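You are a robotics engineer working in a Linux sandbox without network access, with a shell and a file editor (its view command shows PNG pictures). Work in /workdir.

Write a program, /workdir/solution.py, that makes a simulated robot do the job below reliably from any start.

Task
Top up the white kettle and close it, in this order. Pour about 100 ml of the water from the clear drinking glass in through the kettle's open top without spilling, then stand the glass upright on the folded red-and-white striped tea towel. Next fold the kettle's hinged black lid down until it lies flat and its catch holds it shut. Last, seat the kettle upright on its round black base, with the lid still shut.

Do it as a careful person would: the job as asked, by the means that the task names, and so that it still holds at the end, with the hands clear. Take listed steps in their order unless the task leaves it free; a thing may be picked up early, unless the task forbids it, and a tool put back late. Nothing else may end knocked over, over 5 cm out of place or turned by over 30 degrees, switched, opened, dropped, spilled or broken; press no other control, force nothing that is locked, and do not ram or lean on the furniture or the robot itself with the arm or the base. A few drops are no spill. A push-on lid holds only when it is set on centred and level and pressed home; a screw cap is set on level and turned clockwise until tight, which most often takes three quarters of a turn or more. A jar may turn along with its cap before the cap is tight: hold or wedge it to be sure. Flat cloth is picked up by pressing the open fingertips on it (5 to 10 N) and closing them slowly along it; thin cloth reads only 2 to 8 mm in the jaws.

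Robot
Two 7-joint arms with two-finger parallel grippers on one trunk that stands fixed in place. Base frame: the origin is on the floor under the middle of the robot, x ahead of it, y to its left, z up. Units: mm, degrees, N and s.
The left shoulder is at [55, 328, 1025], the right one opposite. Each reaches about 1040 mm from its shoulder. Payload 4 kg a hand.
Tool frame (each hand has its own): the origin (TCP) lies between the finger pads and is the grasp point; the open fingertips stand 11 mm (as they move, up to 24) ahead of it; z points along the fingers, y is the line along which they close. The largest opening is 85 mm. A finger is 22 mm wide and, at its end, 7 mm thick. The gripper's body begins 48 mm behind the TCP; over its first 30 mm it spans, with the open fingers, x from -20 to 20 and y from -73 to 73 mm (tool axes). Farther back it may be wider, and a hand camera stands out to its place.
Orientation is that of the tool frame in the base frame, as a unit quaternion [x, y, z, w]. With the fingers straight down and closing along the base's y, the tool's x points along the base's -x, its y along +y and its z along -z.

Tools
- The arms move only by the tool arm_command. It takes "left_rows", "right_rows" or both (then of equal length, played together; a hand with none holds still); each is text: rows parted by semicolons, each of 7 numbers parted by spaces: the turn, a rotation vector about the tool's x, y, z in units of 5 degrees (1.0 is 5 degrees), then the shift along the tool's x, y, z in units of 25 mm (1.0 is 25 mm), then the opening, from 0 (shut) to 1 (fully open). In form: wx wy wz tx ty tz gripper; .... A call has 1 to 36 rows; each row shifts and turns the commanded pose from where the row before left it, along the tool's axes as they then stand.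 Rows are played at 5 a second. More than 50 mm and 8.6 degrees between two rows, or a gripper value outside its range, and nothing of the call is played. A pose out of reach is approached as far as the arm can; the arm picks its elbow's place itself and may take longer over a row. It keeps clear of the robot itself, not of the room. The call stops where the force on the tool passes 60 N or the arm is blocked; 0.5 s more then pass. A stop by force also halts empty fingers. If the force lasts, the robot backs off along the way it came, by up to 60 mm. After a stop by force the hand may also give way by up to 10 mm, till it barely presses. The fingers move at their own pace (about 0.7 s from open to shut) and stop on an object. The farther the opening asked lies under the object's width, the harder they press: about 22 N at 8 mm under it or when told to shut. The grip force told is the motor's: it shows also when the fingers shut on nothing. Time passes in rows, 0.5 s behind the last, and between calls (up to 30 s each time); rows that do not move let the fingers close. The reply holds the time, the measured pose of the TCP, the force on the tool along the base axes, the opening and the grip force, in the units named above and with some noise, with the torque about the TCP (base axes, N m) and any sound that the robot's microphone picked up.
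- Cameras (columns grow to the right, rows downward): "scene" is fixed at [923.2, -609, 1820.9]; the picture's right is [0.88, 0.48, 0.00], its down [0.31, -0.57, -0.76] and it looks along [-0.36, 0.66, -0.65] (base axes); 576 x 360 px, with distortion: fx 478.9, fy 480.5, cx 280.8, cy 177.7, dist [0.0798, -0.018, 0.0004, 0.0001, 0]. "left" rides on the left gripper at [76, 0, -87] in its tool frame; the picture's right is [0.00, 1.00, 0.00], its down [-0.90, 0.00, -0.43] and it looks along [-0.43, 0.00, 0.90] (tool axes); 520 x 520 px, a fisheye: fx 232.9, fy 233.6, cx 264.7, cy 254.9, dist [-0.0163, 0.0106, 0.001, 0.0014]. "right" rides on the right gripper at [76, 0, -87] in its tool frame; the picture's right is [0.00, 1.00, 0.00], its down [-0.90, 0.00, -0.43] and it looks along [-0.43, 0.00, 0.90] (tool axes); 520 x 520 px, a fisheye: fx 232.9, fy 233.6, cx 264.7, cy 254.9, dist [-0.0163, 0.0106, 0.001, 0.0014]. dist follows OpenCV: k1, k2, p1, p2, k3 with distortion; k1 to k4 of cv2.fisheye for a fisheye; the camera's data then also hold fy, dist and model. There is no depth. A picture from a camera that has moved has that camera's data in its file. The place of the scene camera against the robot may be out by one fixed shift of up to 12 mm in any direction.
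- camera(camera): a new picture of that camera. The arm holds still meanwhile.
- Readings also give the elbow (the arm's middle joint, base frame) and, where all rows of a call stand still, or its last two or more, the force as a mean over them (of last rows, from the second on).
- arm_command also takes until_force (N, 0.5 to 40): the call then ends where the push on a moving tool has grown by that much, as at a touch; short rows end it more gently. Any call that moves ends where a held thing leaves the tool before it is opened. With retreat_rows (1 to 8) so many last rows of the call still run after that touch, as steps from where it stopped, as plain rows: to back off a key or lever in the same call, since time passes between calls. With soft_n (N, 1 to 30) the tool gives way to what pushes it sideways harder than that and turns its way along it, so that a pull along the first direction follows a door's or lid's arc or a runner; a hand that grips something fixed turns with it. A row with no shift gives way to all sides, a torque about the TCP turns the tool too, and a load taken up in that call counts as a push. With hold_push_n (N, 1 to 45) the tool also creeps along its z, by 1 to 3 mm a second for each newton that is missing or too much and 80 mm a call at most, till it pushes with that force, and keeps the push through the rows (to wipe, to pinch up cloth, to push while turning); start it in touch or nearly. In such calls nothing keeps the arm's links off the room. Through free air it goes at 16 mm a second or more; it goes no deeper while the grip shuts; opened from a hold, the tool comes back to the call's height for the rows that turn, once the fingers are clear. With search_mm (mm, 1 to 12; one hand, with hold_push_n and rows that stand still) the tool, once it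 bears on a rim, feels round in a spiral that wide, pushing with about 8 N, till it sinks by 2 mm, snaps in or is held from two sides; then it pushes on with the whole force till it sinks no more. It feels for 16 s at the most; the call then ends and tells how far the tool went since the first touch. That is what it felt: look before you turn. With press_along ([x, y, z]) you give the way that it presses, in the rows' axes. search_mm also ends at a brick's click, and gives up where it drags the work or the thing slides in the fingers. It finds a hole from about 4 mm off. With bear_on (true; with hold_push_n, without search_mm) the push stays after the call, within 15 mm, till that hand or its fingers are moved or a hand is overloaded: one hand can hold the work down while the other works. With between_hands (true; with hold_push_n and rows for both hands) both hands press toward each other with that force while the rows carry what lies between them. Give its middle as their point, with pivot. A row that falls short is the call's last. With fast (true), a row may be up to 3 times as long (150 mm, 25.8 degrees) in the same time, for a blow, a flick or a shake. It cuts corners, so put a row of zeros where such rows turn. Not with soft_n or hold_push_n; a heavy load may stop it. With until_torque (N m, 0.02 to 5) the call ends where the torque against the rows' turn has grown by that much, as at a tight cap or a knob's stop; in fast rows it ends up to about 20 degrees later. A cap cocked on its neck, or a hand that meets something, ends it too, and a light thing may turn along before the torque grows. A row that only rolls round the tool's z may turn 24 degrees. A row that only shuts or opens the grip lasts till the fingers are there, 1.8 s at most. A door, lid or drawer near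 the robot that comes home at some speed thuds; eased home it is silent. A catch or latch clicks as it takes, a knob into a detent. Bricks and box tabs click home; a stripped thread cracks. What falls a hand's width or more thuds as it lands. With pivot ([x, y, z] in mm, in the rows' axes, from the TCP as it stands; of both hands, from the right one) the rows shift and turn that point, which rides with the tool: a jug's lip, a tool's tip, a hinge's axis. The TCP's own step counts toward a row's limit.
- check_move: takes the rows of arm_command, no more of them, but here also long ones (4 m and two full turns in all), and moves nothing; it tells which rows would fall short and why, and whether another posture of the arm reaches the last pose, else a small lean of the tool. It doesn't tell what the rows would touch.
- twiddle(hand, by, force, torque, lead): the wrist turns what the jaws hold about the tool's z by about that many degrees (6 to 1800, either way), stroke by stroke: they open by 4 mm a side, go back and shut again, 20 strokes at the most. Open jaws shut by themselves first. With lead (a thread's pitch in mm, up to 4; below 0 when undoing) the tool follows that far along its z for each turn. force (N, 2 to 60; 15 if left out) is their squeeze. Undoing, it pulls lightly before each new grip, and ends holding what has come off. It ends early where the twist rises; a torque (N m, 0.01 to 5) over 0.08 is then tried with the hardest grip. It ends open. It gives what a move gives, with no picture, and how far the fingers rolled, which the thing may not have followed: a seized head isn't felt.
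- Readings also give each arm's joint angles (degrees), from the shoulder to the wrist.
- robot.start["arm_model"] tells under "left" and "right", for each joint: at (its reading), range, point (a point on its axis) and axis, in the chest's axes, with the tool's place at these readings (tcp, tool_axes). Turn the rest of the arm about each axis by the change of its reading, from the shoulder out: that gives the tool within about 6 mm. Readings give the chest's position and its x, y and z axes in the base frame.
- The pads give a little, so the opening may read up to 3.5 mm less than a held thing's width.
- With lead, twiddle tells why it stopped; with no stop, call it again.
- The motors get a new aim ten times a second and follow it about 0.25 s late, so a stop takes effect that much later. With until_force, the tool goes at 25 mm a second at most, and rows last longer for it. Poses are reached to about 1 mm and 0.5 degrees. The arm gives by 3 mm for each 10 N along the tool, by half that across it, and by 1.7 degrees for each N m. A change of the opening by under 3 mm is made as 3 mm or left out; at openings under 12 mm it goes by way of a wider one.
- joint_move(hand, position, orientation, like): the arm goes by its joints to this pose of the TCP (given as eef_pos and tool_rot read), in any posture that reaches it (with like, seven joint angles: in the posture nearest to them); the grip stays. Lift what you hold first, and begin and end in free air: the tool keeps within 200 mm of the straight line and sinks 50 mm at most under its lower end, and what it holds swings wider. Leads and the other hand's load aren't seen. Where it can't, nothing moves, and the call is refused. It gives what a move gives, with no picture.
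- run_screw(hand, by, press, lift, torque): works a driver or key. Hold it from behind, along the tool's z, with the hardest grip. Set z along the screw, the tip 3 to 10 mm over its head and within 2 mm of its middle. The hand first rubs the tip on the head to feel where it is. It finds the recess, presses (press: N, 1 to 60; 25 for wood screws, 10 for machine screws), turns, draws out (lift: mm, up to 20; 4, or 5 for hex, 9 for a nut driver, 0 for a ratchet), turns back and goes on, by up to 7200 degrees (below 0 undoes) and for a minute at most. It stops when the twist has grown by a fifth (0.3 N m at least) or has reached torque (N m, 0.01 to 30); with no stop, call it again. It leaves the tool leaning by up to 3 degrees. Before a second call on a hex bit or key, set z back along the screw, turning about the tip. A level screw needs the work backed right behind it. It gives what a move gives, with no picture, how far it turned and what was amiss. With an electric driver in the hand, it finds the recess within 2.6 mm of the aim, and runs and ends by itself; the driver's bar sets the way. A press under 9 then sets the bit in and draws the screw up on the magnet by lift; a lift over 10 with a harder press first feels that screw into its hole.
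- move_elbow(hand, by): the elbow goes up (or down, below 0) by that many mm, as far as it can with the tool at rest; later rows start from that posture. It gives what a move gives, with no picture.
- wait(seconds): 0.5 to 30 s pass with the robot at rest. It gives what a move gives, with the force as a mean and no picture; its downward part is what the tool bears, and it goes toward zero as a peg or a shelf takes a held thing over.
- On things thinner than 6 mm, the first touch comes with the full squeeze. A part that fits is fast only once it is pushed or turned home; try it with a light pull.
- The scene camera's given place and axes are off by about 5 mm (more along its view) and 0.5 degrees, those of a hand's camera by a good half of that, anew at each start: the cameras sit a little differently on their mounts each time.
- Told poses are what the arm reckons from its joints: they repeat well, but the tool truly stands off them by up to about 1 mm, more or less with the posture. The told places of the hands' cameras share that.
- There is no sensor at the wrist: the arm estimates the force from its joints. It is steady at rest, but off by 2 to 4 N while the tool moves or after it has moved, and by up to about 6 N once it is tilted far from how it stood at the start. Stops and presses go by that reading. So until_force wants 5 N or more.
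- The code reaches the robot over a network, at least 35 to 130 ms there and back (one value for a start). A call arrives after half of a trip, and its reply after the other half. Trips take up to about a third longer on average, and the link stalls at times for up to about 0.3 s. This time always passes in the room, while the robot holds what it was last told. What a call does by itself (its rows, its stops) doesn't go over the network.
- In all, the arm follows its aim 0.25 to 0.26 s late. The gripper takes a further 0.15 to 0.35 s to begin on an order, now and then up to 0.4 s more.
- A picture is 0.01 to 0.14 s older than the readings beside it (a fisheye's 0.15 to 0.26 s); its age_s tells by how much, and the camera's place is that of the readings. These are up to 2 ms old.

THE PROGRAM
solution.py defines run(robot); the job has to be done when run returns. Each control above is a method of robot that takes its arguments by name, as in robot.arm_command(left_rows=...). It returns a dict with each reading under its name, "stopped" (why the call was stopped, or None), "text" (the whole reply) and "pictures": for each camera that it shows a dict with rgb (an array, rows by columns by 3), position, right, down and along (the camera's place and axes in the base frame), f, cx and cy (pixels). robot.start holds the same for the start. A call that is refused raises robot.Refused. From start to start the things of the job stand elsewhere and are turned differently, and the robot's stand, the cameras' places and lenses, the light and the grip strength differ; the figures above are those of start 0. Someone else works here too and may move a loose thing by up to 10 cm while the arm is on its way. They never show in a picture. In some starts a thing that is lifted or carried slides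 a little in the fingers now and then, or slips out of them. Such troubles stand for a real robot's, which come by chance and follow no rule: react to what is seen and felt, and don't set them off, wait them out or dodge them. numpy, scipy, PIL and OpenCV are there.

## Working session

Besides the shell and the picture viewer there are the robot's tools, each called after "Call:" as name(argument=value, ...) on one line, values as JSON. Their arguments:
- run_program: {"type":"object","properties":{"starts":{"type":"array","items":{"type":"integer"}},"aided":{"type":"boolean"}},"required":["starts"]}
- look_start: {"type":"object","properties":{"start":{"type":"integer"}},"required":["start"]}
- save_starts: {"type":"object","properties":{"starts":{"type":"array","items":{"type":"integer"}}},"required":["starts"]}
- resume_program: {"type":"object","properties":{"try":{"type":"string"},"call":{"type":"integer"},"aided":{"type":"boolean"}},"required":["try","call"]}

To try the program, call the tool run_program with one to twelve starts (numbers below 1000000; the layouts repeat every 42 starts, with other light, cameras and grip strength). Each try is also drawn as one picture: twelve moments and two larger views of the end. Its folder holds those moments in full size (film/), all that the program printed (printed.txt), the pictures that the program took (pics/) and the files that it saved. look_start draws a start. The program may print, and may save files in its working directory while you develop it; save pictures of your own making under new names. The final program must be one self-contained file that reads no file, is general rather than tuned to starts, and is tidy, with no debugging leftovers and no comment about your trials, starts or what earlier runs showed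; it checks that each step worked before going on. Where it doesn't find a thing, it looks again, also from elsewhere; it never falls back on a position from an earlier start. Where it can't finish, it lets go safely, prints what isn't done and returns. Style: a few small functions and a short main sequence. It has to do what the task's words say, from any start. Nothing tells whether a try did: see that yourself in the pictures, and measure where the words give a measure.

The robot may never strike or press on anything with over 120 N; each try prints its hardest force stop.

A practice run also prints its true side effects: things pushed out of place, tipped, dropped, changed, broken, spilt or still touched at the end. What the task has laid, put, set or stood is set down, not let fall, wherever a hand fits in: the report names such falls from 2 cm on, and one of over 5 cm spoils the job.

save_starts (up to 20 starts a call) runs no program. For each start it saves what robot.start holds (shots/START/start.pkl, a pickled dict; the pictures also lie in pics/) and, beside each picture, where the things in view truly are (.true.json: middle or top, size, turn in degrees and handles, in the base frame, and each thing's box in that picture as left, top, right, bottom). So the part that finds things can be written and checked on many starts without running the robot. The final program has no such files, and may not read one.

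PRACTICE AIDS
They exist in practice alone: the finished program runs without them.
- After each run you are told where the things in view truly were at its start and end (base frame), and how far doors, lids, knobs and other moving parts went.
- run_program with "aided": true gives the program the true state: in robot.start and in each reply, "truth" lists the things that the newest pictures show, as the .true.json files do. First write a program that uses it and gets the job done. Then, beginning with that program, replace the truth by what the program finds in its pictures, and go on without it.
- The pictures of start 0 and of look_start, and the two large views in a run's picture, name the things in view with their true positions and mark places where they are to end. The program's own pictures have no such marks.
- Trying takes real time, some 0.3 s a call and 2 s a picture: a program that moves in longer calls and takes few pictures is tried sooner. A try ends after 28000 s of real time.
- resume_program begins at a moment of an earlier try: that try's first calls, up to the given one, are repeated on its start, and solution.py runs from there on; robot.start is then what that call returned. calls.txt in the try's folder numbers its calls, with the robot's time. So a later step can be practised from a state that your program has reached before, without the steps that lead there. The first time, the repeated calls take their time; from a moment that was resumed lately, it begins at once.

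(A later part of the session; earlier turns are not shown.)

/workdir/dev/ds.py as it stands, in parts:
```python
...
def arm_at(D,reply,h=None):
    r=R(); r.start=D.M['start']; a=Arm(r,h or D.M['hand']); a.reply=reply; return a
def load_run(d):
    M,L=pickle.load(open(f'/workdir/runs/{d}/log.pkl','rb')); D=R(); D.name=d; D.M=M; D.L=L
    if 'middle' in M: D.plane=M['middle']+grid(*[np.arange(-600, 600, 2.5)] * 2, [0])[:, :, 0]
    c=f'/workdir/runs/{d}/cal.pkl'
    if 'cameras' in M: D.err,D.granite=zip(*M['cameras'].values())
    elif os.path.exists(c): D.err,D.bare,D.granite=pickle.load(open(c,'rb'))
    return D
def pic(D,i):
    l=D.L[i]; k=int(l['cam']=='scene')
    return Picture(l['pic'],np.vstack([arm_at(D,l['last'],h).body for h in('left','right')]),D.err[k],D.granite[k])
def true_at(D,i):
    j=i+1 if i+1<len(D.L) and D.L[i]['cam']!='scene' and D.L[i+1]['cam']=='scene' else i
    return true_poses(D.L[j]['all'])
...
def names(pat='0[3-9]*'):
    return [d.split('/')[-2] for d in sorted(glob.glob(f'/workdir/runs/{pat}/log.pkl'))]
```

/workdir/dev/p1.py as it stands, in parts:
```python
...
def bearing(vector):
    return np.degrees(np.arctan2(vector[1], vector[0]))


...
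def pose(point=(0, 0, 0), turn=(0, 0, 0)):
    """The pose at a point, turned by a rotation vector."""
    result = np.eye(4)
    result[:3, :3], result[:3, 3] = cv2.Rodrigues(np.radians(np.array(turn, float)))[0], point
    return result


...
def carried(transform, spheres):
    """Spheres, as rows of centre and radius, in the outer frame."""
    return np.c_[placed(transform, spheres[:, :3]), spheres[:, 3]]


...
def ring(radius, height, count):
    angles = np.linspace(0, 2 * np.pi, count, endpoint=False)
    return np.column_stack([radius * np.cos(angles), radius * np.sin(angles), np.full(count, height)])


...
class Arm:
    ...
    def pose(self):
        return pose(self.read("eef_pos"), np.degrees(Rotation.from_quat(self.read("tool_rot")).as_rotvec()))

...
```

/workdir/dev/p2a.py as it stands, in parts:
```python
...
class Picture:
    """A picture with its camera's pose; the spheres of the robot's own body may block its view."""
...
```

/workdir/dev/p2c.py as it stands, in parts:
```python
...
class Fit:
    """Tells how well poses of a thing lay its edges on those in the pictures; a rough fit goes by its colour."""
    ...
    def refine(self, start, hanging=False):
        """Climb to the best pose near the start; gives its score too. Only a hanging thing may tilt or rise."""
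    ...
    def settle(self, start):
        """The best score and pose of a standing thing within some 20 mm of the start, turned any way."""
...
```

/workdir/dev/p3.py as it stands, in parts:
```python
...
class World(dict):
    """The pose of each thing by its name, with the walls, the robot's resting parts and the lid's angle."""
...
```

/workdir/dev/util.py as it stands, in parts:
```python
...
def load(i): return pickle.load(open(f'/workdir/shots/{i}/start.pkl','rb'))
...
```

```bash
cd /workdir/dev; cat tr.py lk.py sl.py; python tr.py 044_start4239 195 240
```

```text
import sys,pickle,numpy as np
np.set_printoptions(precision=0,suppress=True,linewidth=200)
M,L=pickle.load(open(f'/workdir/runs/{sys.argv[1]}/log.pkl','rb')); h=M['hand']; a,b=int(sys.argv[2]),int(sys.argv[3])
for n,name,r in M['trace']:
    if a<=n<=b: print(n,name[:7],'%.0fs'%r['time'],np.array(r[h+'_eef_pos']),'F',np.array(r[h+'_ft_force']),'w%.1f'%r[h+'_gripper_width'],'el',np.array(r[h+'_elbow']),(r['stopped'] or '')[26:70],np.array(r[h+'_joint angles']) if len(sys.argv)>4 else '')
from ov import *
# lk.py run:index:name ... -> hand+scene overlays of the program's answer, with scores at before/after/truth
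ims=[]
for a in sys.argv[1:]:
    d,i,n=a.split(':'); i=int(i); d=names('*_start'+d)[-1] if '_' not in d else d; D=load_run(d); W=true_at(D,i)
    wb,wa=world_at(D,i),world_at(D,i,'after'); ps=[pic(D,i),pic(D,i+1)]
    if D.L[i]['load']: wb[D.L[i]['load'][0]]=wa[D.L[i]['load'][0]]
    sc=lambda P,pp=ps:Fit(pp,wb,n).refine(P)[0]
    print(a,D.L[i]['where'],'before %.0f after %.0f'%(sc(wb[n]),sc(wa[n])),'truth %.0f (%.0f+%.0f)'%(sc(W[n]),sc(W[n],ps[:1]),sc(W[n],ps[1:])) if n in W else '')
    for p in ps:
        im=np.clip(255*(p.data['rgb']/255.)**0.7,0,255).astype(np.uint8); s=400/im.shape[0] if im.shape[0]==520 else 1.6
        c=p.project(wa[n][None,:3,3])[0]; o=np.zeros(2) if im.shape[0]==520 else 200-s*c
        im=cv2.warpAffine(im,np.array([[s,0,o[0]],[0,s,o[1]]]),(400,400))
        for P,col in ((wa[n],(255,0,0)),)+(((W[n],(0,255,0)),) if n in W else ()):
            E=moved(P,np.vstack(list(exact_edges(n,wa.lid_angle).values()))); E=E[np.abs(np.sum(unit(E[:,0]-p.eye)*E[:,2],1))<0.065]; E=E[p.sees(E[:,0],blockers(wb.but(**{n:P}),n))]
            for u in p.project(E[:,0])*s+o: cv2.circle(im,tuple(np.round(u*16).astype(int)),12,col,-1,cv2.LINE_AA,4)
        cv2.putText(im,a,(2,14),0,0.5,(255,255,0),1); ims.append(im)
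util.save('v.png',util.grid(ims,4))
import sys,pickle,glob,cv2,numpy as np
from util import grid
# sl.py RUNGLOB cam indices ncol scale
run,cam,idx,n,sc=sys.argv[1],sys.argv[2],sys.argv[3],int(sys.argv[4]),float(sys.argv[5])
ims=[]
for d in sorted(glob.glob(f'/workdir/runs/{run}')):
    M,L=pickle.load(open(d+'/log.pkl','rb'))
    L=[l for l in L if (l['cam']=='scene')==(cam=='scene')]
    sel=list(enumerate(L))
    sel=eval('sel['+idx+']') if idx[0] in '0123456789:-' else [s for s in sel if eval(idx,{'w':s[1]['where'],'name':s[1].get('name'),'i':s[0]})]
    for i,l in sel:
        im=cv2.resize(l['pic']['rgb'][:,:,::-1],None,fx=sc,fy=sc,interpolation=cv2.INTER_CUBIC if sc>1 else cv2.INTER_AREA).copy()
        cv2.putText(im,'%s %d %s %s'%(d.split('start')[-1],i,l['where'][0],l.get('name','')),(2,14),0,0.45,(0,255,255),1); ims.append(im)
cv2.imwrite('/workdir/dev/v.png',grid(ims,n))
195 arm_com 249s [ 815.  116. 1047.] F [ -0.   0. -14.] w62.0 el [ 356.  338. 1324.]  
196 arm_com 254s [ 814.  114. 1130.] F [ -0.   0. -15.] w62.0 el [ 315.  335. 1360.]  
197 wait 255s [ 814.  115. 1130.] F [ -1.   0. -15.] w62.0 el [ 315.  336. 1360.]  
200 joint_m 259s [ 816.  150. 1129.] F [ -0.   0. -15.] w62.0 el [ 294.  295. 1373.]  
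201 joint_m 262s [ 820.  202. 1131.] F [ -2.   0. -15.] w61.6 el [ 273.  232. 1374.]  
202 joint_m 264s [ 824.  253. 1133.] F [ -1.   1. -15.] w61.2 el [ 264.  168. 1356.]  
203 joint_m 265s [ 827.  288. 1133.] F [ -0.   1. -15.] w61.2 el [ 265.  136. 1337.]  
204 joint_m 267s [ 828.  306. 1134.] F [ -1.   1. -16.] w62.0 el [ 268.  130. 1331.]  
205 joint_m 269s [ 830.  324. 1134.] F [  0.   0. -15.] w61.6 el [ 273.  116. 1317.]  
206 joint_m 272s [ 831.  341. 1134.] F [ -0.  -0. -16.] w61.6 el [ 281.  105. 1303.]  
207 joint_m 275s [ 832.  359. 1133.] F [ -1.   1. -16.] w61.2 el [ 289.  104. 1296.]  
208 joint_m 278s [ 836.  376. 1133.] F [ -1.   0. -16.] w60.7 el [ 301.   99. 1280.]  
209 joint_m 280s [ 837.  394. 1134.] F [ -2.   2. -14.] w69.5 el [ 313.   97. 1267.]  
210 joint_m 282s [ 840.  428. 1133.] F [ -0.   0. -16.] w60.7 el [ 344.  105. 1240.]  
211 wait 283s [ 840.  428. 1133.] F [  0.  -0. -17.] w62.0 el [ 343.  104. 1239.]  
214 arm_com 288s [ 843.  428. 1140.] F [  1.   0. -17.] w61.6 el [ 331.  110. 1260.]  
215 arm_com 291s [ 847.  422. 1089.] F [ 0. -2. -6.] w60.5 el [ 343.   87. 1219.] nd): the held thing left the tool; the comma 
216 arm_com 292s [ 843.  426. 1070.] F [-0. -4. -3.] w60.7 el [ 347.   79. 1203.]  
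217 wait 293s [ 842.  428. 1069.] F [-1. -3. -4.] w60.5 el [ 348.   79. 1202.]  
220 arm_com 300s [ 843.  406. 1062.] F [-3. -2.  0.] w60.7 el [ 346.   35. 1116.]  
221 wait 301s [ 843.  406. 1061.] F [-2. -2.  0.] w60.7 el [ 346.   35. 1116.]  
224 arm_com 305s [ 844.  408. 1068.] F [  1.   1. -14.] w60.1 el [ 344.   40. 1136.]  
225 wait 307s [ 844.  407. 1069.] F [  1.   1. -14.] w60.1 el [ 344.   40. 1136.]  
228 arm_com 312s [ 839.  399. 1060.] F [-2. -0. -5.] w60.7 el [ 362.   43. 1087.]  
229 wait 314s [ 839.  400. 1060.] F [-3. -0. -4.] w60.7 el [ 362.   44. 1089.]  
232 arm_com 318s [ 839.  400. 1052.] F [-1.  1. -1.] w60.5 el [ 363.   43. 1083.]  
233 arm_com 320s [ 850.  438. 1034.] F [-2.  0. -2.] w85.1 el [ 368.   77. 1161.]  
234 arm_com 321s [ 850.  437. 1035.] F [-4. -1. -3.] w85.1 el [ 367.   77. 1163.]  
235 arm_com 324s [ 802.  390. 1047.] F [1. 2. 0.] w85.1 el [ 317.   39. 1186.]  
236 wait 325s [ 802.  390. 1047.] F [ 1.  2. -0.] w85.1 el [ 317.   39. 1186.]  
239 joint_m 327s [ 802.  390. 1127.] F [-0.  1. -2.] w85.1 el [ 301.   65. 1245.]  
240 joint_m 328s [ 806.  343. 1110.] F [ 0.  1. -1.] w85.1 el [ 288.  106. 1299.]  
```

View /workdir/runs/044_start4239/film.png

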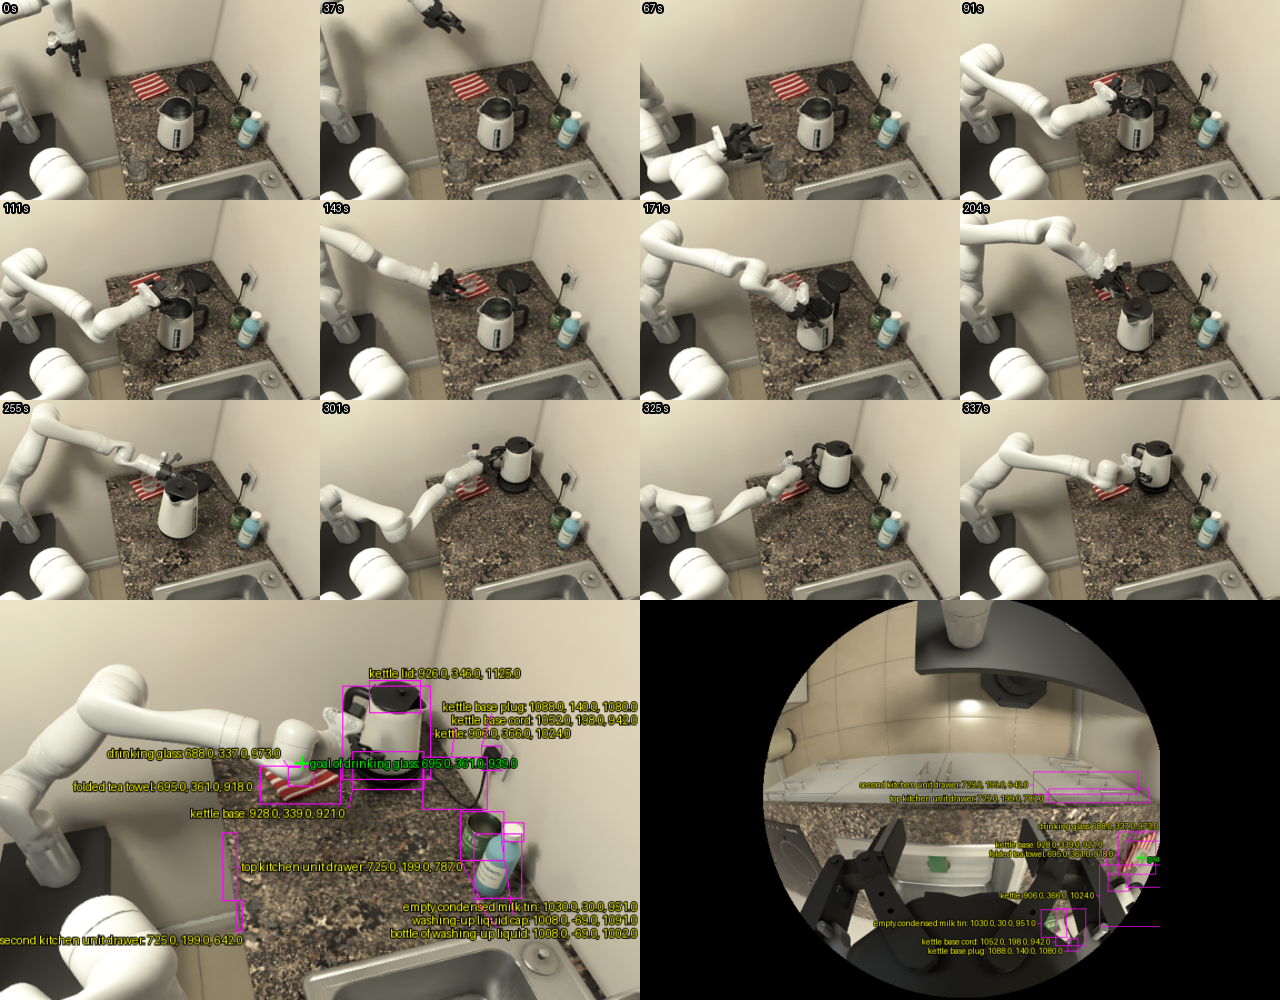

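```bash
cd /workdir/dev; python lk.py 4239:48:kettle 4239:50:kettle 4239:52:kettle 4239:54:kettle 4239:56:kettle 4239:58:kettle; cat > a5.py <<'E'
from ds import *
D=load_run(sys.argv[1])
for i in range(int(sys.argv[2]),len(D.L),2):
    l=D.L[i]; T=D.L[i+1]['all']; a=arm_at(D,l['last']); W=true_at(D,i); K=l['after'][0]['kettle']
    print(i,l['n'],l['where'][1:-1],'true',T['kettle']['centre'],T['kettle']['yaw'],'tilt',T['kettle']['tilt'],'lid',T['kettle lid']['centre'],'| bel',K[:3,3],'%.0f'%bearing(K[:3,0]),'%.0f'%np.degrees(np.arccos(K[2,2])),'tool yaw %.0f'%bearing(a.pose[:3,2]),'base',W['base'][:2,3],l['after'][0]['base'][:2,3])
E
python a5.py 044_start4239 44
```

```text
4239:48:kettle ['attempt', 'seat_kettle', 'hook_kettle', 'observe', 'observe'] before 287 after 287 truth 249 (73+163)
4239:50:kettle ['attempt', 'seat_kettle', 'lower_kettle', 'approach', 'observe', 'observe'] before 262 after 262 truth 224 (97+173)
4239:52:kettle ['attempt', 'seat_kettle', 'lower_kettle', 'observe', 'observe'] before 187 after 187 truth 212 (81+160)
4239:54:kettle ['attempt', 'seat_kettle', 'lower_kettle', 'observe', 'observe'] before 216 after 216 truth 305 (177+201)
4239:56:kettle ['attempt', 'seat_kettle', 'lower_kettle', 'observe', 'observe'] before 243 after 243 truth 277 (144+171)
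4239:58:kettle ['attempt', 'seat_kettle', 'lower_kettle', 'observe', 'observe'] before 233 after 233 truth 269 (107+195)
44 177 ['seat_kettle', 'hook_kettle', 'inspect', 'approach', 'observe'] true [747.0, 53.0, 1008.0] 52.0 tilt 0 lid [729.0, 32.0, 1109.0] | bel [726.5  26.1 910. ] 49 0 tool yaw 20 base [928. 339.] [928.8 338.3]
46 189 ['seat_kettle', 'hook_kettle', 'approach', 'observe'] true [747.0, 53.0, 1008.0] 52.0 tilt 0 lid [729.0, 32.0, 1109.0] | bel [725.8  26.  910. ] 52 0 tool yaw -42 base [928. 339.] [928.8 338.3]
48 198 ['seat_kettle', 'hook_kettle', 'observe'] true [751.0, 45.0, 1110.0] 49.0 tilt 4 lid [736.0, 31.0, 1213.0] | bel [ 727.    14.8 1014.7] 48 3 tool yaw -39 base [928. 339.] [928.8 338.3]
50 212 ['seat_kettle', 'lower_kettle', 'approach', 'observe'] true [909.0, 368.0, 1107.0] 141.0 tilt 3 lid [931.0, 355.0, 1208.0] | bel [ 936.3  349.  1007. ] 142 1 tool yaw 49 base [928. 339.] [928.8 338.3]
52 218 ['seat_kettle', 'lower_kettle', 'observe'] true [914.0, 393.0, 1036.0] 169.0 tilt 6 lid [945.0, 398.0, 1136.0] | bel [936.5 355.8 944. ] 144 8 tool yaw 42 base [928. 339.] [928.8 338.3]
54 222 ['seat_kettle', 'lower_kettle', 'observe'] true [911.0, 376.0, 1029.0] 167.0 tilt 4 lid [934.0, 363.0, 1130.0] | bel [945.6 374.2 932.6] 147 4 tool yaw 34 base [928. 339.] [928.8 338.3]
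56 226 ['seat_kettle', 'lower_kettle', 'observe'] true [911.0, 377.0, 1032.0] 168.0 tilt 2 lid [939.0, 367.0, 1132.0] | bel [942.3 373.9 934.7] 149 3 tool yaw 34 base [928. 339.] [928.8 338.3]
58 230 ['seat_kettle', 'lower_kettle', 'observe'] true [900.0, 355.0, 1024.0] 155.0 tilt 0 lid [926.0, 343.0, 1125.0] | bel [929.9 340.5 927.8] 136 1 tool yaw 20 base [928. 339.] [928.8 338.3]
60 237 ['seat_kettle', 'unhook', 'observe'] true [906.0, 366.0, 1024.0] 136.0 tilt 0 lid [926.0, 346.0, 1125.0] | bel [928.9 343.  927. ] 137 0 tool yaw 46 base [928. 339.] [928.8 338.3]
62 246 ['seat_kettle', 'inspect', 'approach', 'observe'] true [906.0, 366.0, 1024.0] 136.0 tilt 0 lid [926.0, 346.0, 1125.0] | bel [927.2 336.2 927. ] 134 0 tool yaw 40 base [928. 339.] [928.8 338.3]
64 249 ['seat_kettle', 'observe'] true [906.0, 366.0, 1024.0] 136.0 tilt 0 lid [926.0, 346.0, 1125.0] | bel [927.2 336.2 927. ] 134 0 tool yaw 40 base [928. 339.] [928.8 338.8]
```

View /workdir/dev/v.png

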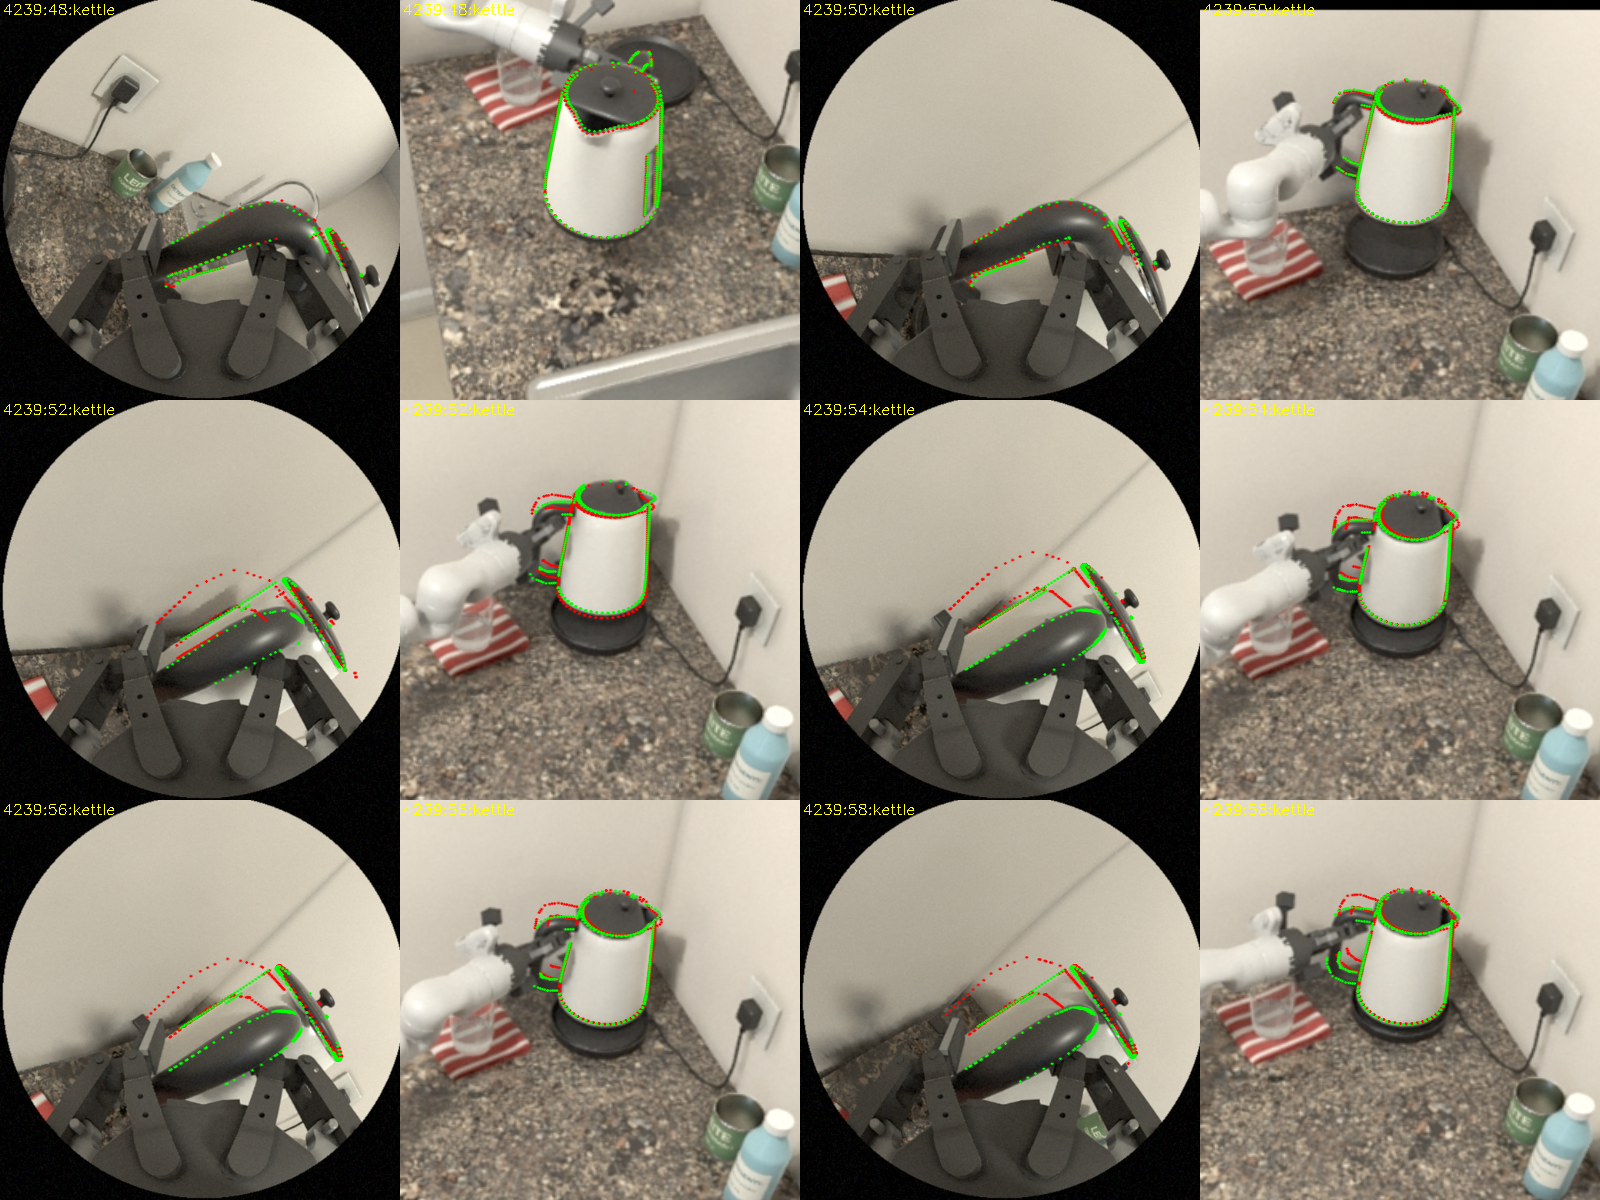

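```bash
cd /workdir/dev; cat > a6.py <<'E'
from ds import *
for d in names('03[1-9]*')+names('04*'):
    try: D=load_run(d)
    except Exception as e: continue
    h=D.M.get('hand'); 
    if not h: continue
    rows=[];ns=[]
    for i in range(0,len(D.L)-1,2):
        l=D.L[i]
        if l.get('load') and l['load'][0]=='kettle' and 'kettle' in D.L[i+1]['all']:
            T=D.L[i+1]['all']['kettle']; a=arm_at(D,l['last']); rel=(T['yaw']-bearing(a.pose[:3,2])+180)%360-180
            rows.append('%.0f/%.0f'%(abs(rel)-90,T['tilt'])); ns.append(l['n'])
    if not rows: continue
    tr=[(n,r) for n,_,r in D.M['trace'] if ns[0]-3<=n<=ns[-1]]
    w=np.array([r[h+'_gripper_width'] for n,r in tr]); w=w[w<80]; g=np.array([r[h+'_grasp_force'] for n,r in tr])
    print(d[:3],d[9:],'+' if rel>0 else '-',' '.join(rows[:5]),'w %.1f %.1f %.1f'%(w.min(),np.median(w),w.max()),'g %.0f'%np.median(g),'left',sum('left the tool' in (r['stopped'] or '') for n,r in tr))
E
python a6.py
```

```text
032 1 + -4/4 -5/2 -6/3 -6/1 -5/1 w 58.7 61.2 62.6 g 16 left 0
032 3 - -1/4 w 63.2 63.2 63.6 g 17 left 0
032 5 + -1/5 w 62.8 62.8 63.5 g 18 left 0
032 7 - -2/4 -8/4 -6/2 -4/1 w 62.0 62.4 63.2 g 18 left 0
033 14 + -2/3 -2/1 -1/0 -2/1 -1/2 w 61.3 62.7 64.1 g 17 left 0
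033 20 - -3/3 -2/0 -1/0 -0/1 w 63.3 63.6 63.6 g 18 left 0
033 23 - -4/2 -5/2 -5/1 -4/1 w 60.9 63.8 65.3 g 18 left 0
033 24 - -3/3 -1/0 -0/0 1/0 0/1 w 64.0 64.0 64.0 g 15 left 0
033 3 - -4/4 -4/0 -3/1 -3/1 w 60.5 60.9 61.2 g 4 left 0
033 5 + -3/3 3/2 -1/1 -1/1 w 61.2 62.5 69.1 g 18 left 0
039 4202 - -2/4 1/1 4/3 2/0 w 60.0 61.2 68.9 g 17 left 0
039 4204 - -3/4 -1/1 -0/2 -2/1 w 60.0 60.4 62.1 g 2 left 1
039 4206 - -2/3 -1/1 -0/1 0/1 0/2 w 61.2 61.6 63.7 g 18 left 0
039 4208 + -4/3 -1/1 -0/1 -9/4 -11/2 w 57.7 61.2 62.6 g 17 left 1
039 4210 - -2/2 -0/0 2/0 3/2 w 63.3 63.3 63.7 g 17 left 0
039 4212 + -3/3 -7/1 -8/2 -11/3 -11/4 w 56.4 60.7 62.9 g 1 left 1
039 4215 - -2/3 -2/1 -2/1 -2/2 w 63.6 63.6 64.0 g 16 left 0
039 4216 - -3/2 4/2 3/2 1/1 -6/6 w 58.9 61.5 64.1 g 15 left 1
042 4200 + -5/4 -6/2 -4/2 -4/2 -5/3 w 55.3 61.2 61.2 g 4 left 1
042 4208 + -2/3 -1/1 0/1 -2/1 -7/3 w 59.1 61.9 70.0 g 18 left 1
042 4209 + -3/2 1/2 2/2 0/3 w 60.9 61.9 63.6 g 17 left 1
042 4213 + -2/3 0/0 0/0 0/1 w 62.3 62.3 63.4 g 17 left 0
042 4216 - -3/3 4/3 3/2 1/1 w 62.1 62.3 64.1 g 16 left 0
042 4217 + -3/3 -3/1 -2/0 -2/0 w 61.6 62.9 63.7 g 16 left 0
042 4218 - -2/3 0/0 1/1 1/1 0/1 w 62.4 62.8 62.8 g 15 left 0
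042 4219 - -1/3 0/1 1/0 1/0 w 63.1 63.6 63.6 g 16 left 0
042 4221 + -2/2 -1/0 -0/1 -1/1 0/1 w 64.0 64.0 64.7 g 15 left 0
043 4211 + -3/3 -1/0 2/1 2/1 w 62.8 62.8 63.5 g 16 left 0
043 4222 + -5/3 -5/0 -4/1 -5/3 0/4 w 59.7 61.2 63.2 g 0 left 2
043 4225 + -3/3 -4/1 -5/1 -5/2 -10/3 w 57.3 62.7 64.6 g 15 left 1
043 4226 - -2/3 -1/0 -0/1 -0/0 w 61.6 62.8 63.2 g 18 left 0
043 4227 + -4/4 -1/1 -1/0 -1/1 w 62.3 62.3 63.7 g 16 left 0
043 4228 - -2/3 1/1 -0/1 1/1 w 62.9 62.9 62.9 g 15 left 0
043 4229 + -2/2 -2/0 -2/0 -2/1 w 63.7 63.7 64.5 g 17 left 0
043 4230 - -2/3 -1/1 -1/1 -1/0 w 62.4 63.2 66.4 g 16 left 0
043 4231 - -3/3 -2/1 -1/0 0/1 w 62.7 63.0 63.2 g 16 left 0
043 4232 - -2/4 -1/1 1/1 3/1 w 61.0 61.0 62.2 g 17 left 0
044 4233 - -2/4 -1/0 -0/0 -1/1 w 61.5 61.5 62.1 g 17 left 0
044 4234 + -2/3 -2/0 -2/1 -2/1 w 63.2 64.0 64.3 g 16 left 0
044 4235 + -2/2 -0/1 0/2 0/2 -0/3 w 57.4 63.1 63.8 g 16 left 0
044 4236 - -2/3 -1/0 2/1 4/2 2/0 w 61.2 61.9 62.9 g 18 left 0
044 4237 - -2/3 -1/1 0/0 -0/0 w 61.1 61.1 62.4 g 18 left 0
044 4238 - -2/3 -0/0 0/0 1/0 w 62.8 63.2 63.2 g 17 left 0
044 4239 + -2/4 2/3 37/6 43/4 44/2 w 60.1 61.2 69.5 g 17 left 1
044 4240 - -5/4 -4/0 -2/1 -1/1 w 61.2 61.6 63.2 g 17 left 0
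044 4241 + -1/3 -0/2 1/2 1/2 -4/4 w 56.1 61.5 62.9 g 17 left 0
```

```bash
cd /workdir/dev; python lk.py 4236:46:base 4236:48:base 4236:54:base 4236:56:kettle 4236:58:kettle 4236:60:base; python a5.py 044_start4236 42;  python tr.py 044_start4236 176 220
```

```text
4236:46:base ['attempt', 'seat_kettle', 'lower_kettle', 'approach', 'observe', 'observe'] before 20 after 20 truth 19 (0+19)
4236:48:base ['attempt', 'seat_kettle', 'lower_kettle', 'observe', 'observe'] before 11 after 11 truth 20 (-3+23)
4236:54:base ['attempt', 'seat_kettle', 'lower_kettle', 'observe', 'observe'] before -1 after -1 truth 3 (-1+4)
4236:56:kettle ['attempt', 'seat_kettle', 'unhook', 'observe', 'observe'] before 205 after 213 truth 350 (109+248)
4236:58:kettle ['attempt', 'seat_kettle', 'inspect', 'approach', 'observe', 'observe'] before 286 after 288 truth 505 (253+260)
4236:60:base ['attempt', 'seat_kettle', 'observe', 'observe'] before 25 after 37 truth 30 (14+17)
42 163 ['seat_kettle', 'hook_kettle', 'approach', 'observe'] true [603.0, -590.0, 1008.0] -147.0 tilt 0 lid [627.0, -575.0, 1109.0] | bel [ 628.2 -571.7  910. ] -147 0 tool yaw -57 base [ 868. -479.] [ 867.7 -480.1]
44 172 ['seat_kettle', 'hook_kettle', 'observe'] true [604.0, -596.0, 1106.0] -145.0 tilt 3 lid [622.0, -582.0, 1208.0] | bel [ 633.5 -575.3 1012.1] -145 3 tool yaw -57 base [ 868. -479.] [ 867.7 -480.1]
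46 178 ['seat_kettle', 'lower_kettle', 'approach', 'observe'] true [845.0, -503.0, 1107.0] -147.0 tilt 0 lid [868.0, -488.0, 1207.0] | bel [ 871.6 -485.3 1011.6] -147 1 tool yaw -58 base [ 868. -479.] [ 867.7 -480.1]
48 183 ['seat_kettle', 'lower_kettle', 'observe'] true [845.0, -504.0, 1037.0] -148.0 tilt 1 lid [868.0, -489.0, 1138.0] | bel [ 870.6 -487.   941.3] -148 1 tool yaw -56 base [ 867. -489.] [ 867.7 -480.1]
50 187 ['seat_kettle', 'lower_kettle', 'observe'] true [845.0, -502.0, 1029.0] -146.0 tilt 2 lid [866.0, -487.0, 1130.0] | bel [ 872.6 -485.7  934. ] -147 2 tool yaw -52 base [ 866. -492.] [ 867.7 -480.1]
52 191 ['seat_kettle', 'lower_kettle', 'observe'] true [845.0, -500.0, 1035.0] -145.0 tilt 0 lid [867.0, -484.0, 1136.0] | bel [ 870.  -482.8  940.2] -146 1 tool yaw -53 base [ 866. -493.] [ 867.7 -480.1]
54 195 ['seat_kettle', 'lower_kettle', 'observe'] true [845.0, -499.0, 1029.0] -144.0 tilt 1 lid [866.0, -485.0, 1131.0] | bel [ 871.1 -480.4  934.1] -145 1 tool yaw -51 base [ 867. -494.] [ 867.7 -480.1]
56 202 ['seat_kettle', 'unhook', 'observe'] true [847.0, -502.0, 1027.0] -145.0 tilt 5 lid [863.0, -488.0, 1130.0] | bel [ 872.8 -486.6  927. ] -148 0 tool yaw -55 base [ 872. -498.] [ 867.7 -480.1]
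58 211 ['seat_kettle', 'inspect', 'approach', 'observe'] true [847.0, -502.0, 1027.0] -145.0 tilt 5 lid [863.0, -488.0, 1130.0] | bel [ 874.4 -486.3  927. ] -147 0 tool yaw -50 base [ 872. -498.] [ 867.7 -480.1]
60 214 ['seat_kettle', 'observe'] true [847.0, -502.0, 1027.0] -145.0 tilt 5 lid [863.0, -488.0, 1130.0] | bel [ 874.4 -486.3  927. ] -147 0 tool yaw -50 base [ 872. -498.] [ 869.7 -491.6]
176 joint_m 261s [ 769. -555. 1130.] F [ -0.  -2. -18.] w62.4 el [ 331. -246. 1335.]  
177 wait 262s [ 769. -555. 1130.] F [ -0.  -2. -18.] w62.4 el [ 331. -246. 1335.]  
180 arm_com 266s [ 769. -553. 1132.] F [  1.  -3. -18.] w61.9 el [ 326. -249. 1340.]  
181 arm_com 270s [ 769. -555. 1061.] F [ -1.  -4. -17.] w61.9 el [ 354. -234. 1311.]  
182 wait 271s [ 769. -555. 1061.] F [ -1.  -4. -17.] w61.9 el [ 354. -234. 1311.]  
185 arm_com 276s [ 770. -555. 1052.] F [ -2.  -4. -11.] w61.2 el [ 353. -235. 1312.]  
186 wait 277s [ 770. -555. 1052.] F [ -2.  -4. -11.] w61.2 el [ 353. -235. 1312.]  
189 arm_com 281s [ 771. -554. 1059.] F [  1.  -2. -17.] w61.2 el [ 348. -238. 1317.]  
190 wait 282s [ 771. -554. 1060.] F [  1.  -3. -17.] w61.2 el [ 348. -238. 1317.]  
193 arm_com 288s [ 772. -555. 1052.] F [-3. -4. -9.] w61.2 el [ 349. -239. 1316.]  
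194 wait 289s [ 772. -555. 1052.] F [ -3.  -4. -10.] w61.2 el [ 349. -239. 1317.]  
197 arm_com 294s [ 773. -554. 1047.] F [ 1. -2. -2.] w67.9 el [ 353. -238. 1312.] nd): the held thing left the tool; the comma 
198 arm_com 296s [ 775. -564. 1030.] F [-0. -2. -4.] w84.7 el [ 375. -229. 1285.]  
199 arm_com 296s [ 776. -563. 1033.] F [ 0. -3. -2.] w84.7 el [ 374. -230. 1287.]  
200 arm_com 299s [ 736. -507. 1046.] F [ 1. -3. -3.] w84.7 el [ 338. -202. 1314.]  
201 wait 301s [ 737. -507. 1046.] F [ 1. -3. -3.] w84.7 el [ 338. -202. 1314.]  
204 joint_m 304s [ 743. -485. 1052.] F [ 1. -2. -3.] w84.7 el [ 326. -218. 1331.]  
205 joint_m 305s [ 750. -462. 1056.] F [-0. -3. -4.] w84.7 el [ 315. -225. 1342.]  
206 joint_m 307s [ 756. -439. 1062.] F [ 1. -2. -3.] w84.7 el [ 309. -236. 1351.]  
207 joint_m 309s [ 763. -417. 1067.] F [-1. -3. -2.] w84.7 el [ 309. -251. 1355.]  
208 joint_m 310s [ 770. -395. 1072.] F [ 1. -3. -3.] w84.7 el [ 315. -258. 1352.]  
209 joint_m 312s [ 776. -372. 1076.] F [ 1. -2. -2.] w84.7 el [ 326. -267. 1345.]  
210 wait 313s [ 776. -372. 1077.] F [ 1. -2. -2.] w84.7 el [ 326. -267. 1345.]  
213 wait 315s [ 776. -372. 1077.] F [ 1. -2. -2.] w84.7 el [ 326. -267. 1345.]  
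```

View /workdir/dev/v.png

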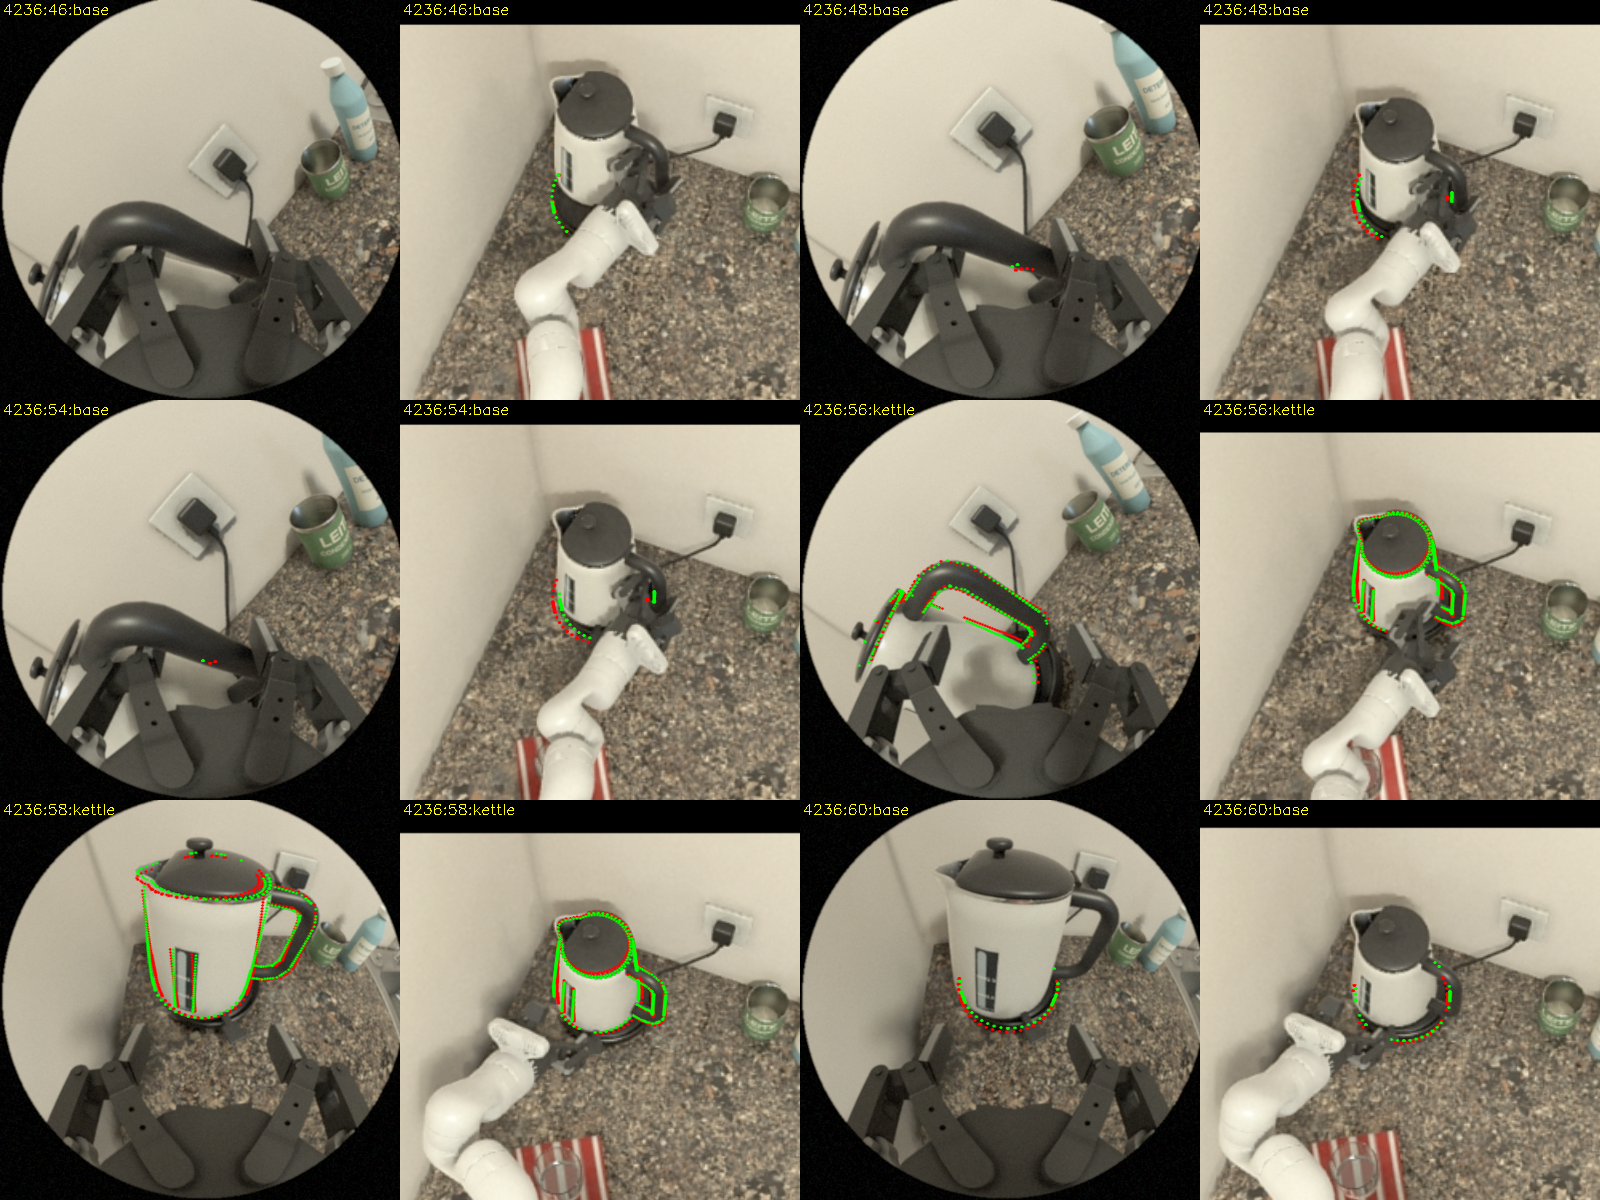

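```bash
cd /workdir/dev; cat > a7.py <<'E'
from ds import *
# collect final checks
out=[]
for d in names('03[39]*')+names('04*'):
    D=load_run(d)
    if 'cameras' not in D.M: continue
    for i in range(0,len(D.L)-1,2):
        l=D.L[i]
        if l['where'][-2:]==['observe','observe'] and l['where'][-3]=='seat_kettle' and l.get('name')=='base' and 'kettle' in D.L[i+1]['all']:
            j=max(k for k in range(0,i,2) if 'unhook' in D.L[k]['where'])
            out.append(dict(d=d,i=i,pics=[(D.L[k]['pic'],pic(D,k).body,D.err[k%2],D.granite[k%2]) for k in (j,j+1,i,i+1)],before=D.L[j]['before'][0],after=D.L[i]['after'][0],true=true_at(D,i),tilt=D.L[i+1]['all']['kettle']['tilt']))
pickle.dump(out,open('fin.pkl','wb')); print(len(out))
E
python a7.py; cat > a8.py <<'E'
from ds import *
F=pickle.load(open('fin.pkl','rb'))
_b=blockers
def blockers(world,fitted):
    s=_b(world,fitted)
    if fitted=='base' and MODE: s=np.vstack([s,carried(world['kettle'],np.insert(ring(70,8,30),3,MODE,axis=1))])
    return s
R_=[]
for f in F:
    ps=[Picture(*p) for p in f['pics']]; w=World(None,None); w.update(f['after']); w.lid_angle=0; T=f['true']; MODE=0
    fit=Fit(ps[2:],w,'kettle'); s0,K0=fit.refine(w['kettle']); s1,K1=fit.refine(w['kettle'],hanging=True); s1,K1=fit.refine(K1,hanging=True)
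    e=lambda P,n:np.hypot(*(P-T[n])[:2,3])
    w['kettle']=K1; r=[]
    for MODE,pp in ((0,ps[2:]),(12,ps[2:]),(12,ps)):
        fb=Fit(pp,w,'base'); sb,B=fb.settle(f['before']['base']); r+=[e(B,'base'),sb]
    row=[f['tilt'],np.degrees(np.arccos(K1[2,2])),K1[2,3]-927,e(f['after']['kettle'],'kettle'),e(K1,'kettle'),s0,s1,e(f['after']['base'],'base'),*r,np.hypot(*(T['kettle']-T['base'])[:2,3]),np.hypot(*(K1-B)[:2,3])]
    R_.append(row)
    if f['tilt'] or max(row[3],row[4],row[7],row[8],row[10],row[12])>4: print(f['d'][:3],f['d'][9:],'tilt %.0f/%.1f z%.0f ke %.0f>%.0f (%.0f>%.0f) ba %.0f > %.0f(%.0f) %.0f(%.0f) %.0f(%.0f) off %.0f/%.0f'%tuple(row))
print(np.mean(R_,0))
E
python a8.py
```

```text
43
033 14 tilt 4/4.3 z2 ke 1>3 (308>412) ba 1 > 2(56) 2(56) 1(104) off 5/8
039 4204 tilt 0/0.3 z-3 ke 2>4 (446>514) ba 6 > 5(135) 5(135) 6(212) off 6/3
039 4208 tilt 3/3.8 z1 ke 5>3 (345>505) ba 7 > 12(34) 12(34) 7(72) off 19/22
039 4210 tilt 3/3.2 z1 ke 4>4 (325>531) ba 4 > 4(67) 4(67) 3(114) off 8/6
039 4212 tilt 3/2.6 z-1 ke 7>3 (300>420) ba 2 > 1(72) 1(72) 2(122) off 7/5
039 4216 tilt 0/0.8 z-7 ke 6>2 (460>559) ba 2 > 2(82) 2(82) 2(130) off 4/4
042 4200 tilt 4/3.8 z1 ke 6>2 (279>415) ba 3 > 3(81) 3(81) 3(129) off 8/3
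042 4208 tilt 3/2.3 z-2 ke 6>3 (340>442) ba 2 > 1(83) 1(83) 1(141) off 4/5
042 4209 tilt 3/3.8 z0 ke 3>2 (308>369) ba 1 > 1(82) 1(82) 1(137) off 3/5
042 4217 tilt 0/0.6 z-3 ke 5>5 (414>451) ba 2 > 6(68) 6(68) 2(95) off 3/1
043 4222 tilt 3/3.5 z2 ke 13>3 (373>506) ba 3 > 3(74) 3(74) 3(123) off 2/2
043 4222 tilt 3/3.7 z2 ke 11>3 (368>490) ba 3 > 2(77) 2(77) 3(120) off 2/5
043 4225 tilt 3/3.1 z2 ke 6>3 (288>434) ba 2 > 3(63) 3(63) 3(110) off 5/5
043 4227 tilt 0/0.9 z-2 ke 4>2 (372>396) ba 4 > 4(70) 4(70) 5(123) off 1/2
043 4231 tilt 0/0.6 z-4 ke 7>3 (329>409) ba 1 > 1(79) 1(79) 1(116) off 4/3
043 4232 tilt 3/3.5 z3 ke 3>4 (420>521) ba 1 > 1(65) 1(65) 1(93) off 2/4
044 4233 tilt 0/0.3 z-1 ke 4>4 (393>437) ba 2 > 4(51) 4(51) 4(82) off 5/3
044 4234 tilt 0/0.6 z-5 ke 9>5 (322>378) ba 3 > 3(84) 3(84) 3(129) off 2/4
044 4235 tilt 4/2.8 z-1 ke 6>3 (250>341) ba 2 > 1(59) 1(59) 1(94) off 7/7
044 4236 tilt 5/4.2 z5 ke 8>3 (287>509) ba 7 > 5(35) 5(35) 5(52) off 19/13
044 4239 tilt 0/0.8 z-6 ke 7>1 (275>387) ba 1 > 1(73) 1(73) 0(112) off 4/6
044 4241 tilt 4/3.5 z-1 ke 6>3 (297>463) ba 1 > 1(64) 1(64) 1(106) off 4/3
[  1.1   1.5  -1.8   4.3   2.7 366.4 451.2   2.2   2.4  71.6   2.4  71.6   2.2 111.8   4.2   3.9]
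```

```bash
cd /workdir/dev; sed -i 's/^R_=\[\]/import ds; ds.blockers=blockers\nR_=[]/' a8.py; python a8.py
```

```text
033 14 tilt 4/4.3 z2 ke 1>3 (308>412) ba 1 > 2(56) 2(56) 1(104) off 5/8
039 4204 tilt 0/0.3 z-3 ke 2>4 (446>514) ba 6 > 5(135) 5(135) 6(212) off 6/3
039 4208 tilt 3/3.8 z1 ke 5>3 (345>505) ba 7 > 12(34) 6(37) 6(76) off 19/25
039 4210 tilt 3/3.2 z1 ke 4>4 (325>531) ba 4 > 4(67) 4(67) 3(114) off 8/6
039 4212 tilt 3/2.6 z-1 ke 7>3 (300>420) ba 2 > 1(72) 1(72) 2(125) off 7/5
039 4216 tilt 0/0.8 z-7 ke 6>2 (460>559) ba 2 > 2(82) 2(82) 2(130) off 4/4
042 4200 tilt 4/3.8 z1 ke 6>2 (279>415) ba 3 > 3(81) 3(83) 3(132) off 8/3
042 4208 tilt 3/2.3 z-2 ke 6>3 (340>442) ba 2 > 1(83) 1(84) 1(141) off 4/5
042 4209 tilt 3/3.8 z0 ke 3>2 (308>369) ba 1 > 1(82) 1(82) 1(137) off 3/5
042 4217 tilt 0/0.6 z-3 ke 5>5 (414>451) ba 2 > 6(68) 6(68) 2(95) off 3/1
043 4222 tilt 3/3.5 z2 ke 13>3 (373>506) ba 3 > 3(74) 3(74) 3(123) off 2/2
043 4222 tilt 3/3.7 z2 ke 11>3 (368>490) ba 3 > 2(77) 2(77) 3(120) off 2/5
043 4225 tilt 3/3.1 z2 ke 6>3 (288>434) ba 2 > 3(63) 3(63) 3(110) off 5/5
043 4227 tilt 0/0.9 z-2 ke 4>2 (372>396) ba 4 > 4(70) 4(70) 5(123) off 1/2
043 4231 tilt 0/0.6 z-4 ke 7>3 (329>409) ba 1 > 1(79) 1(79) 1(116) off 4/3
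043 4232 tilt 3/3.5 z3 ke 3>4 (420>521) ba 1 > 1(65) 1(65) 1(93) off 2/4
044 4233 tilt 0/0.3 z-1 ke 4>4 (393>437) ba 2 > 4(51) 4(51) 4(82) off 5/3
044 4234 tilt 0/0.6 z-5 ke 9>5 (322>378) ba 3 > 3(84) 3(84) 3(129) off 2/4
044 4235 tilt 4/2.8 z-1 ke 6>3 (250>341) ba 2 > 1(59) 1(59) 1(95) off 7/7
044 4236 tilt 5/4.2 z5 ke 8>3 (287>509) ba 7 > 5(35) 5(40) 5(56) off 19/14
044 4239 tilt 0/0.8 z-6 ke 7>1 (275>387) ba 1 > 1(73) 1(73) 0(112) off 4/6
044 4241 tilt 4/3.5 z-1 ke 6>3 (297>463) ba 1 > 1(64) 1(64) 1(106) off 4/3
[  1.1   1.5  -1.8   4.3   2.7 366.4 451.2   2.2   2.4  71.6   2.2  71.9   2.2 112.2   4.2   4. ]
```

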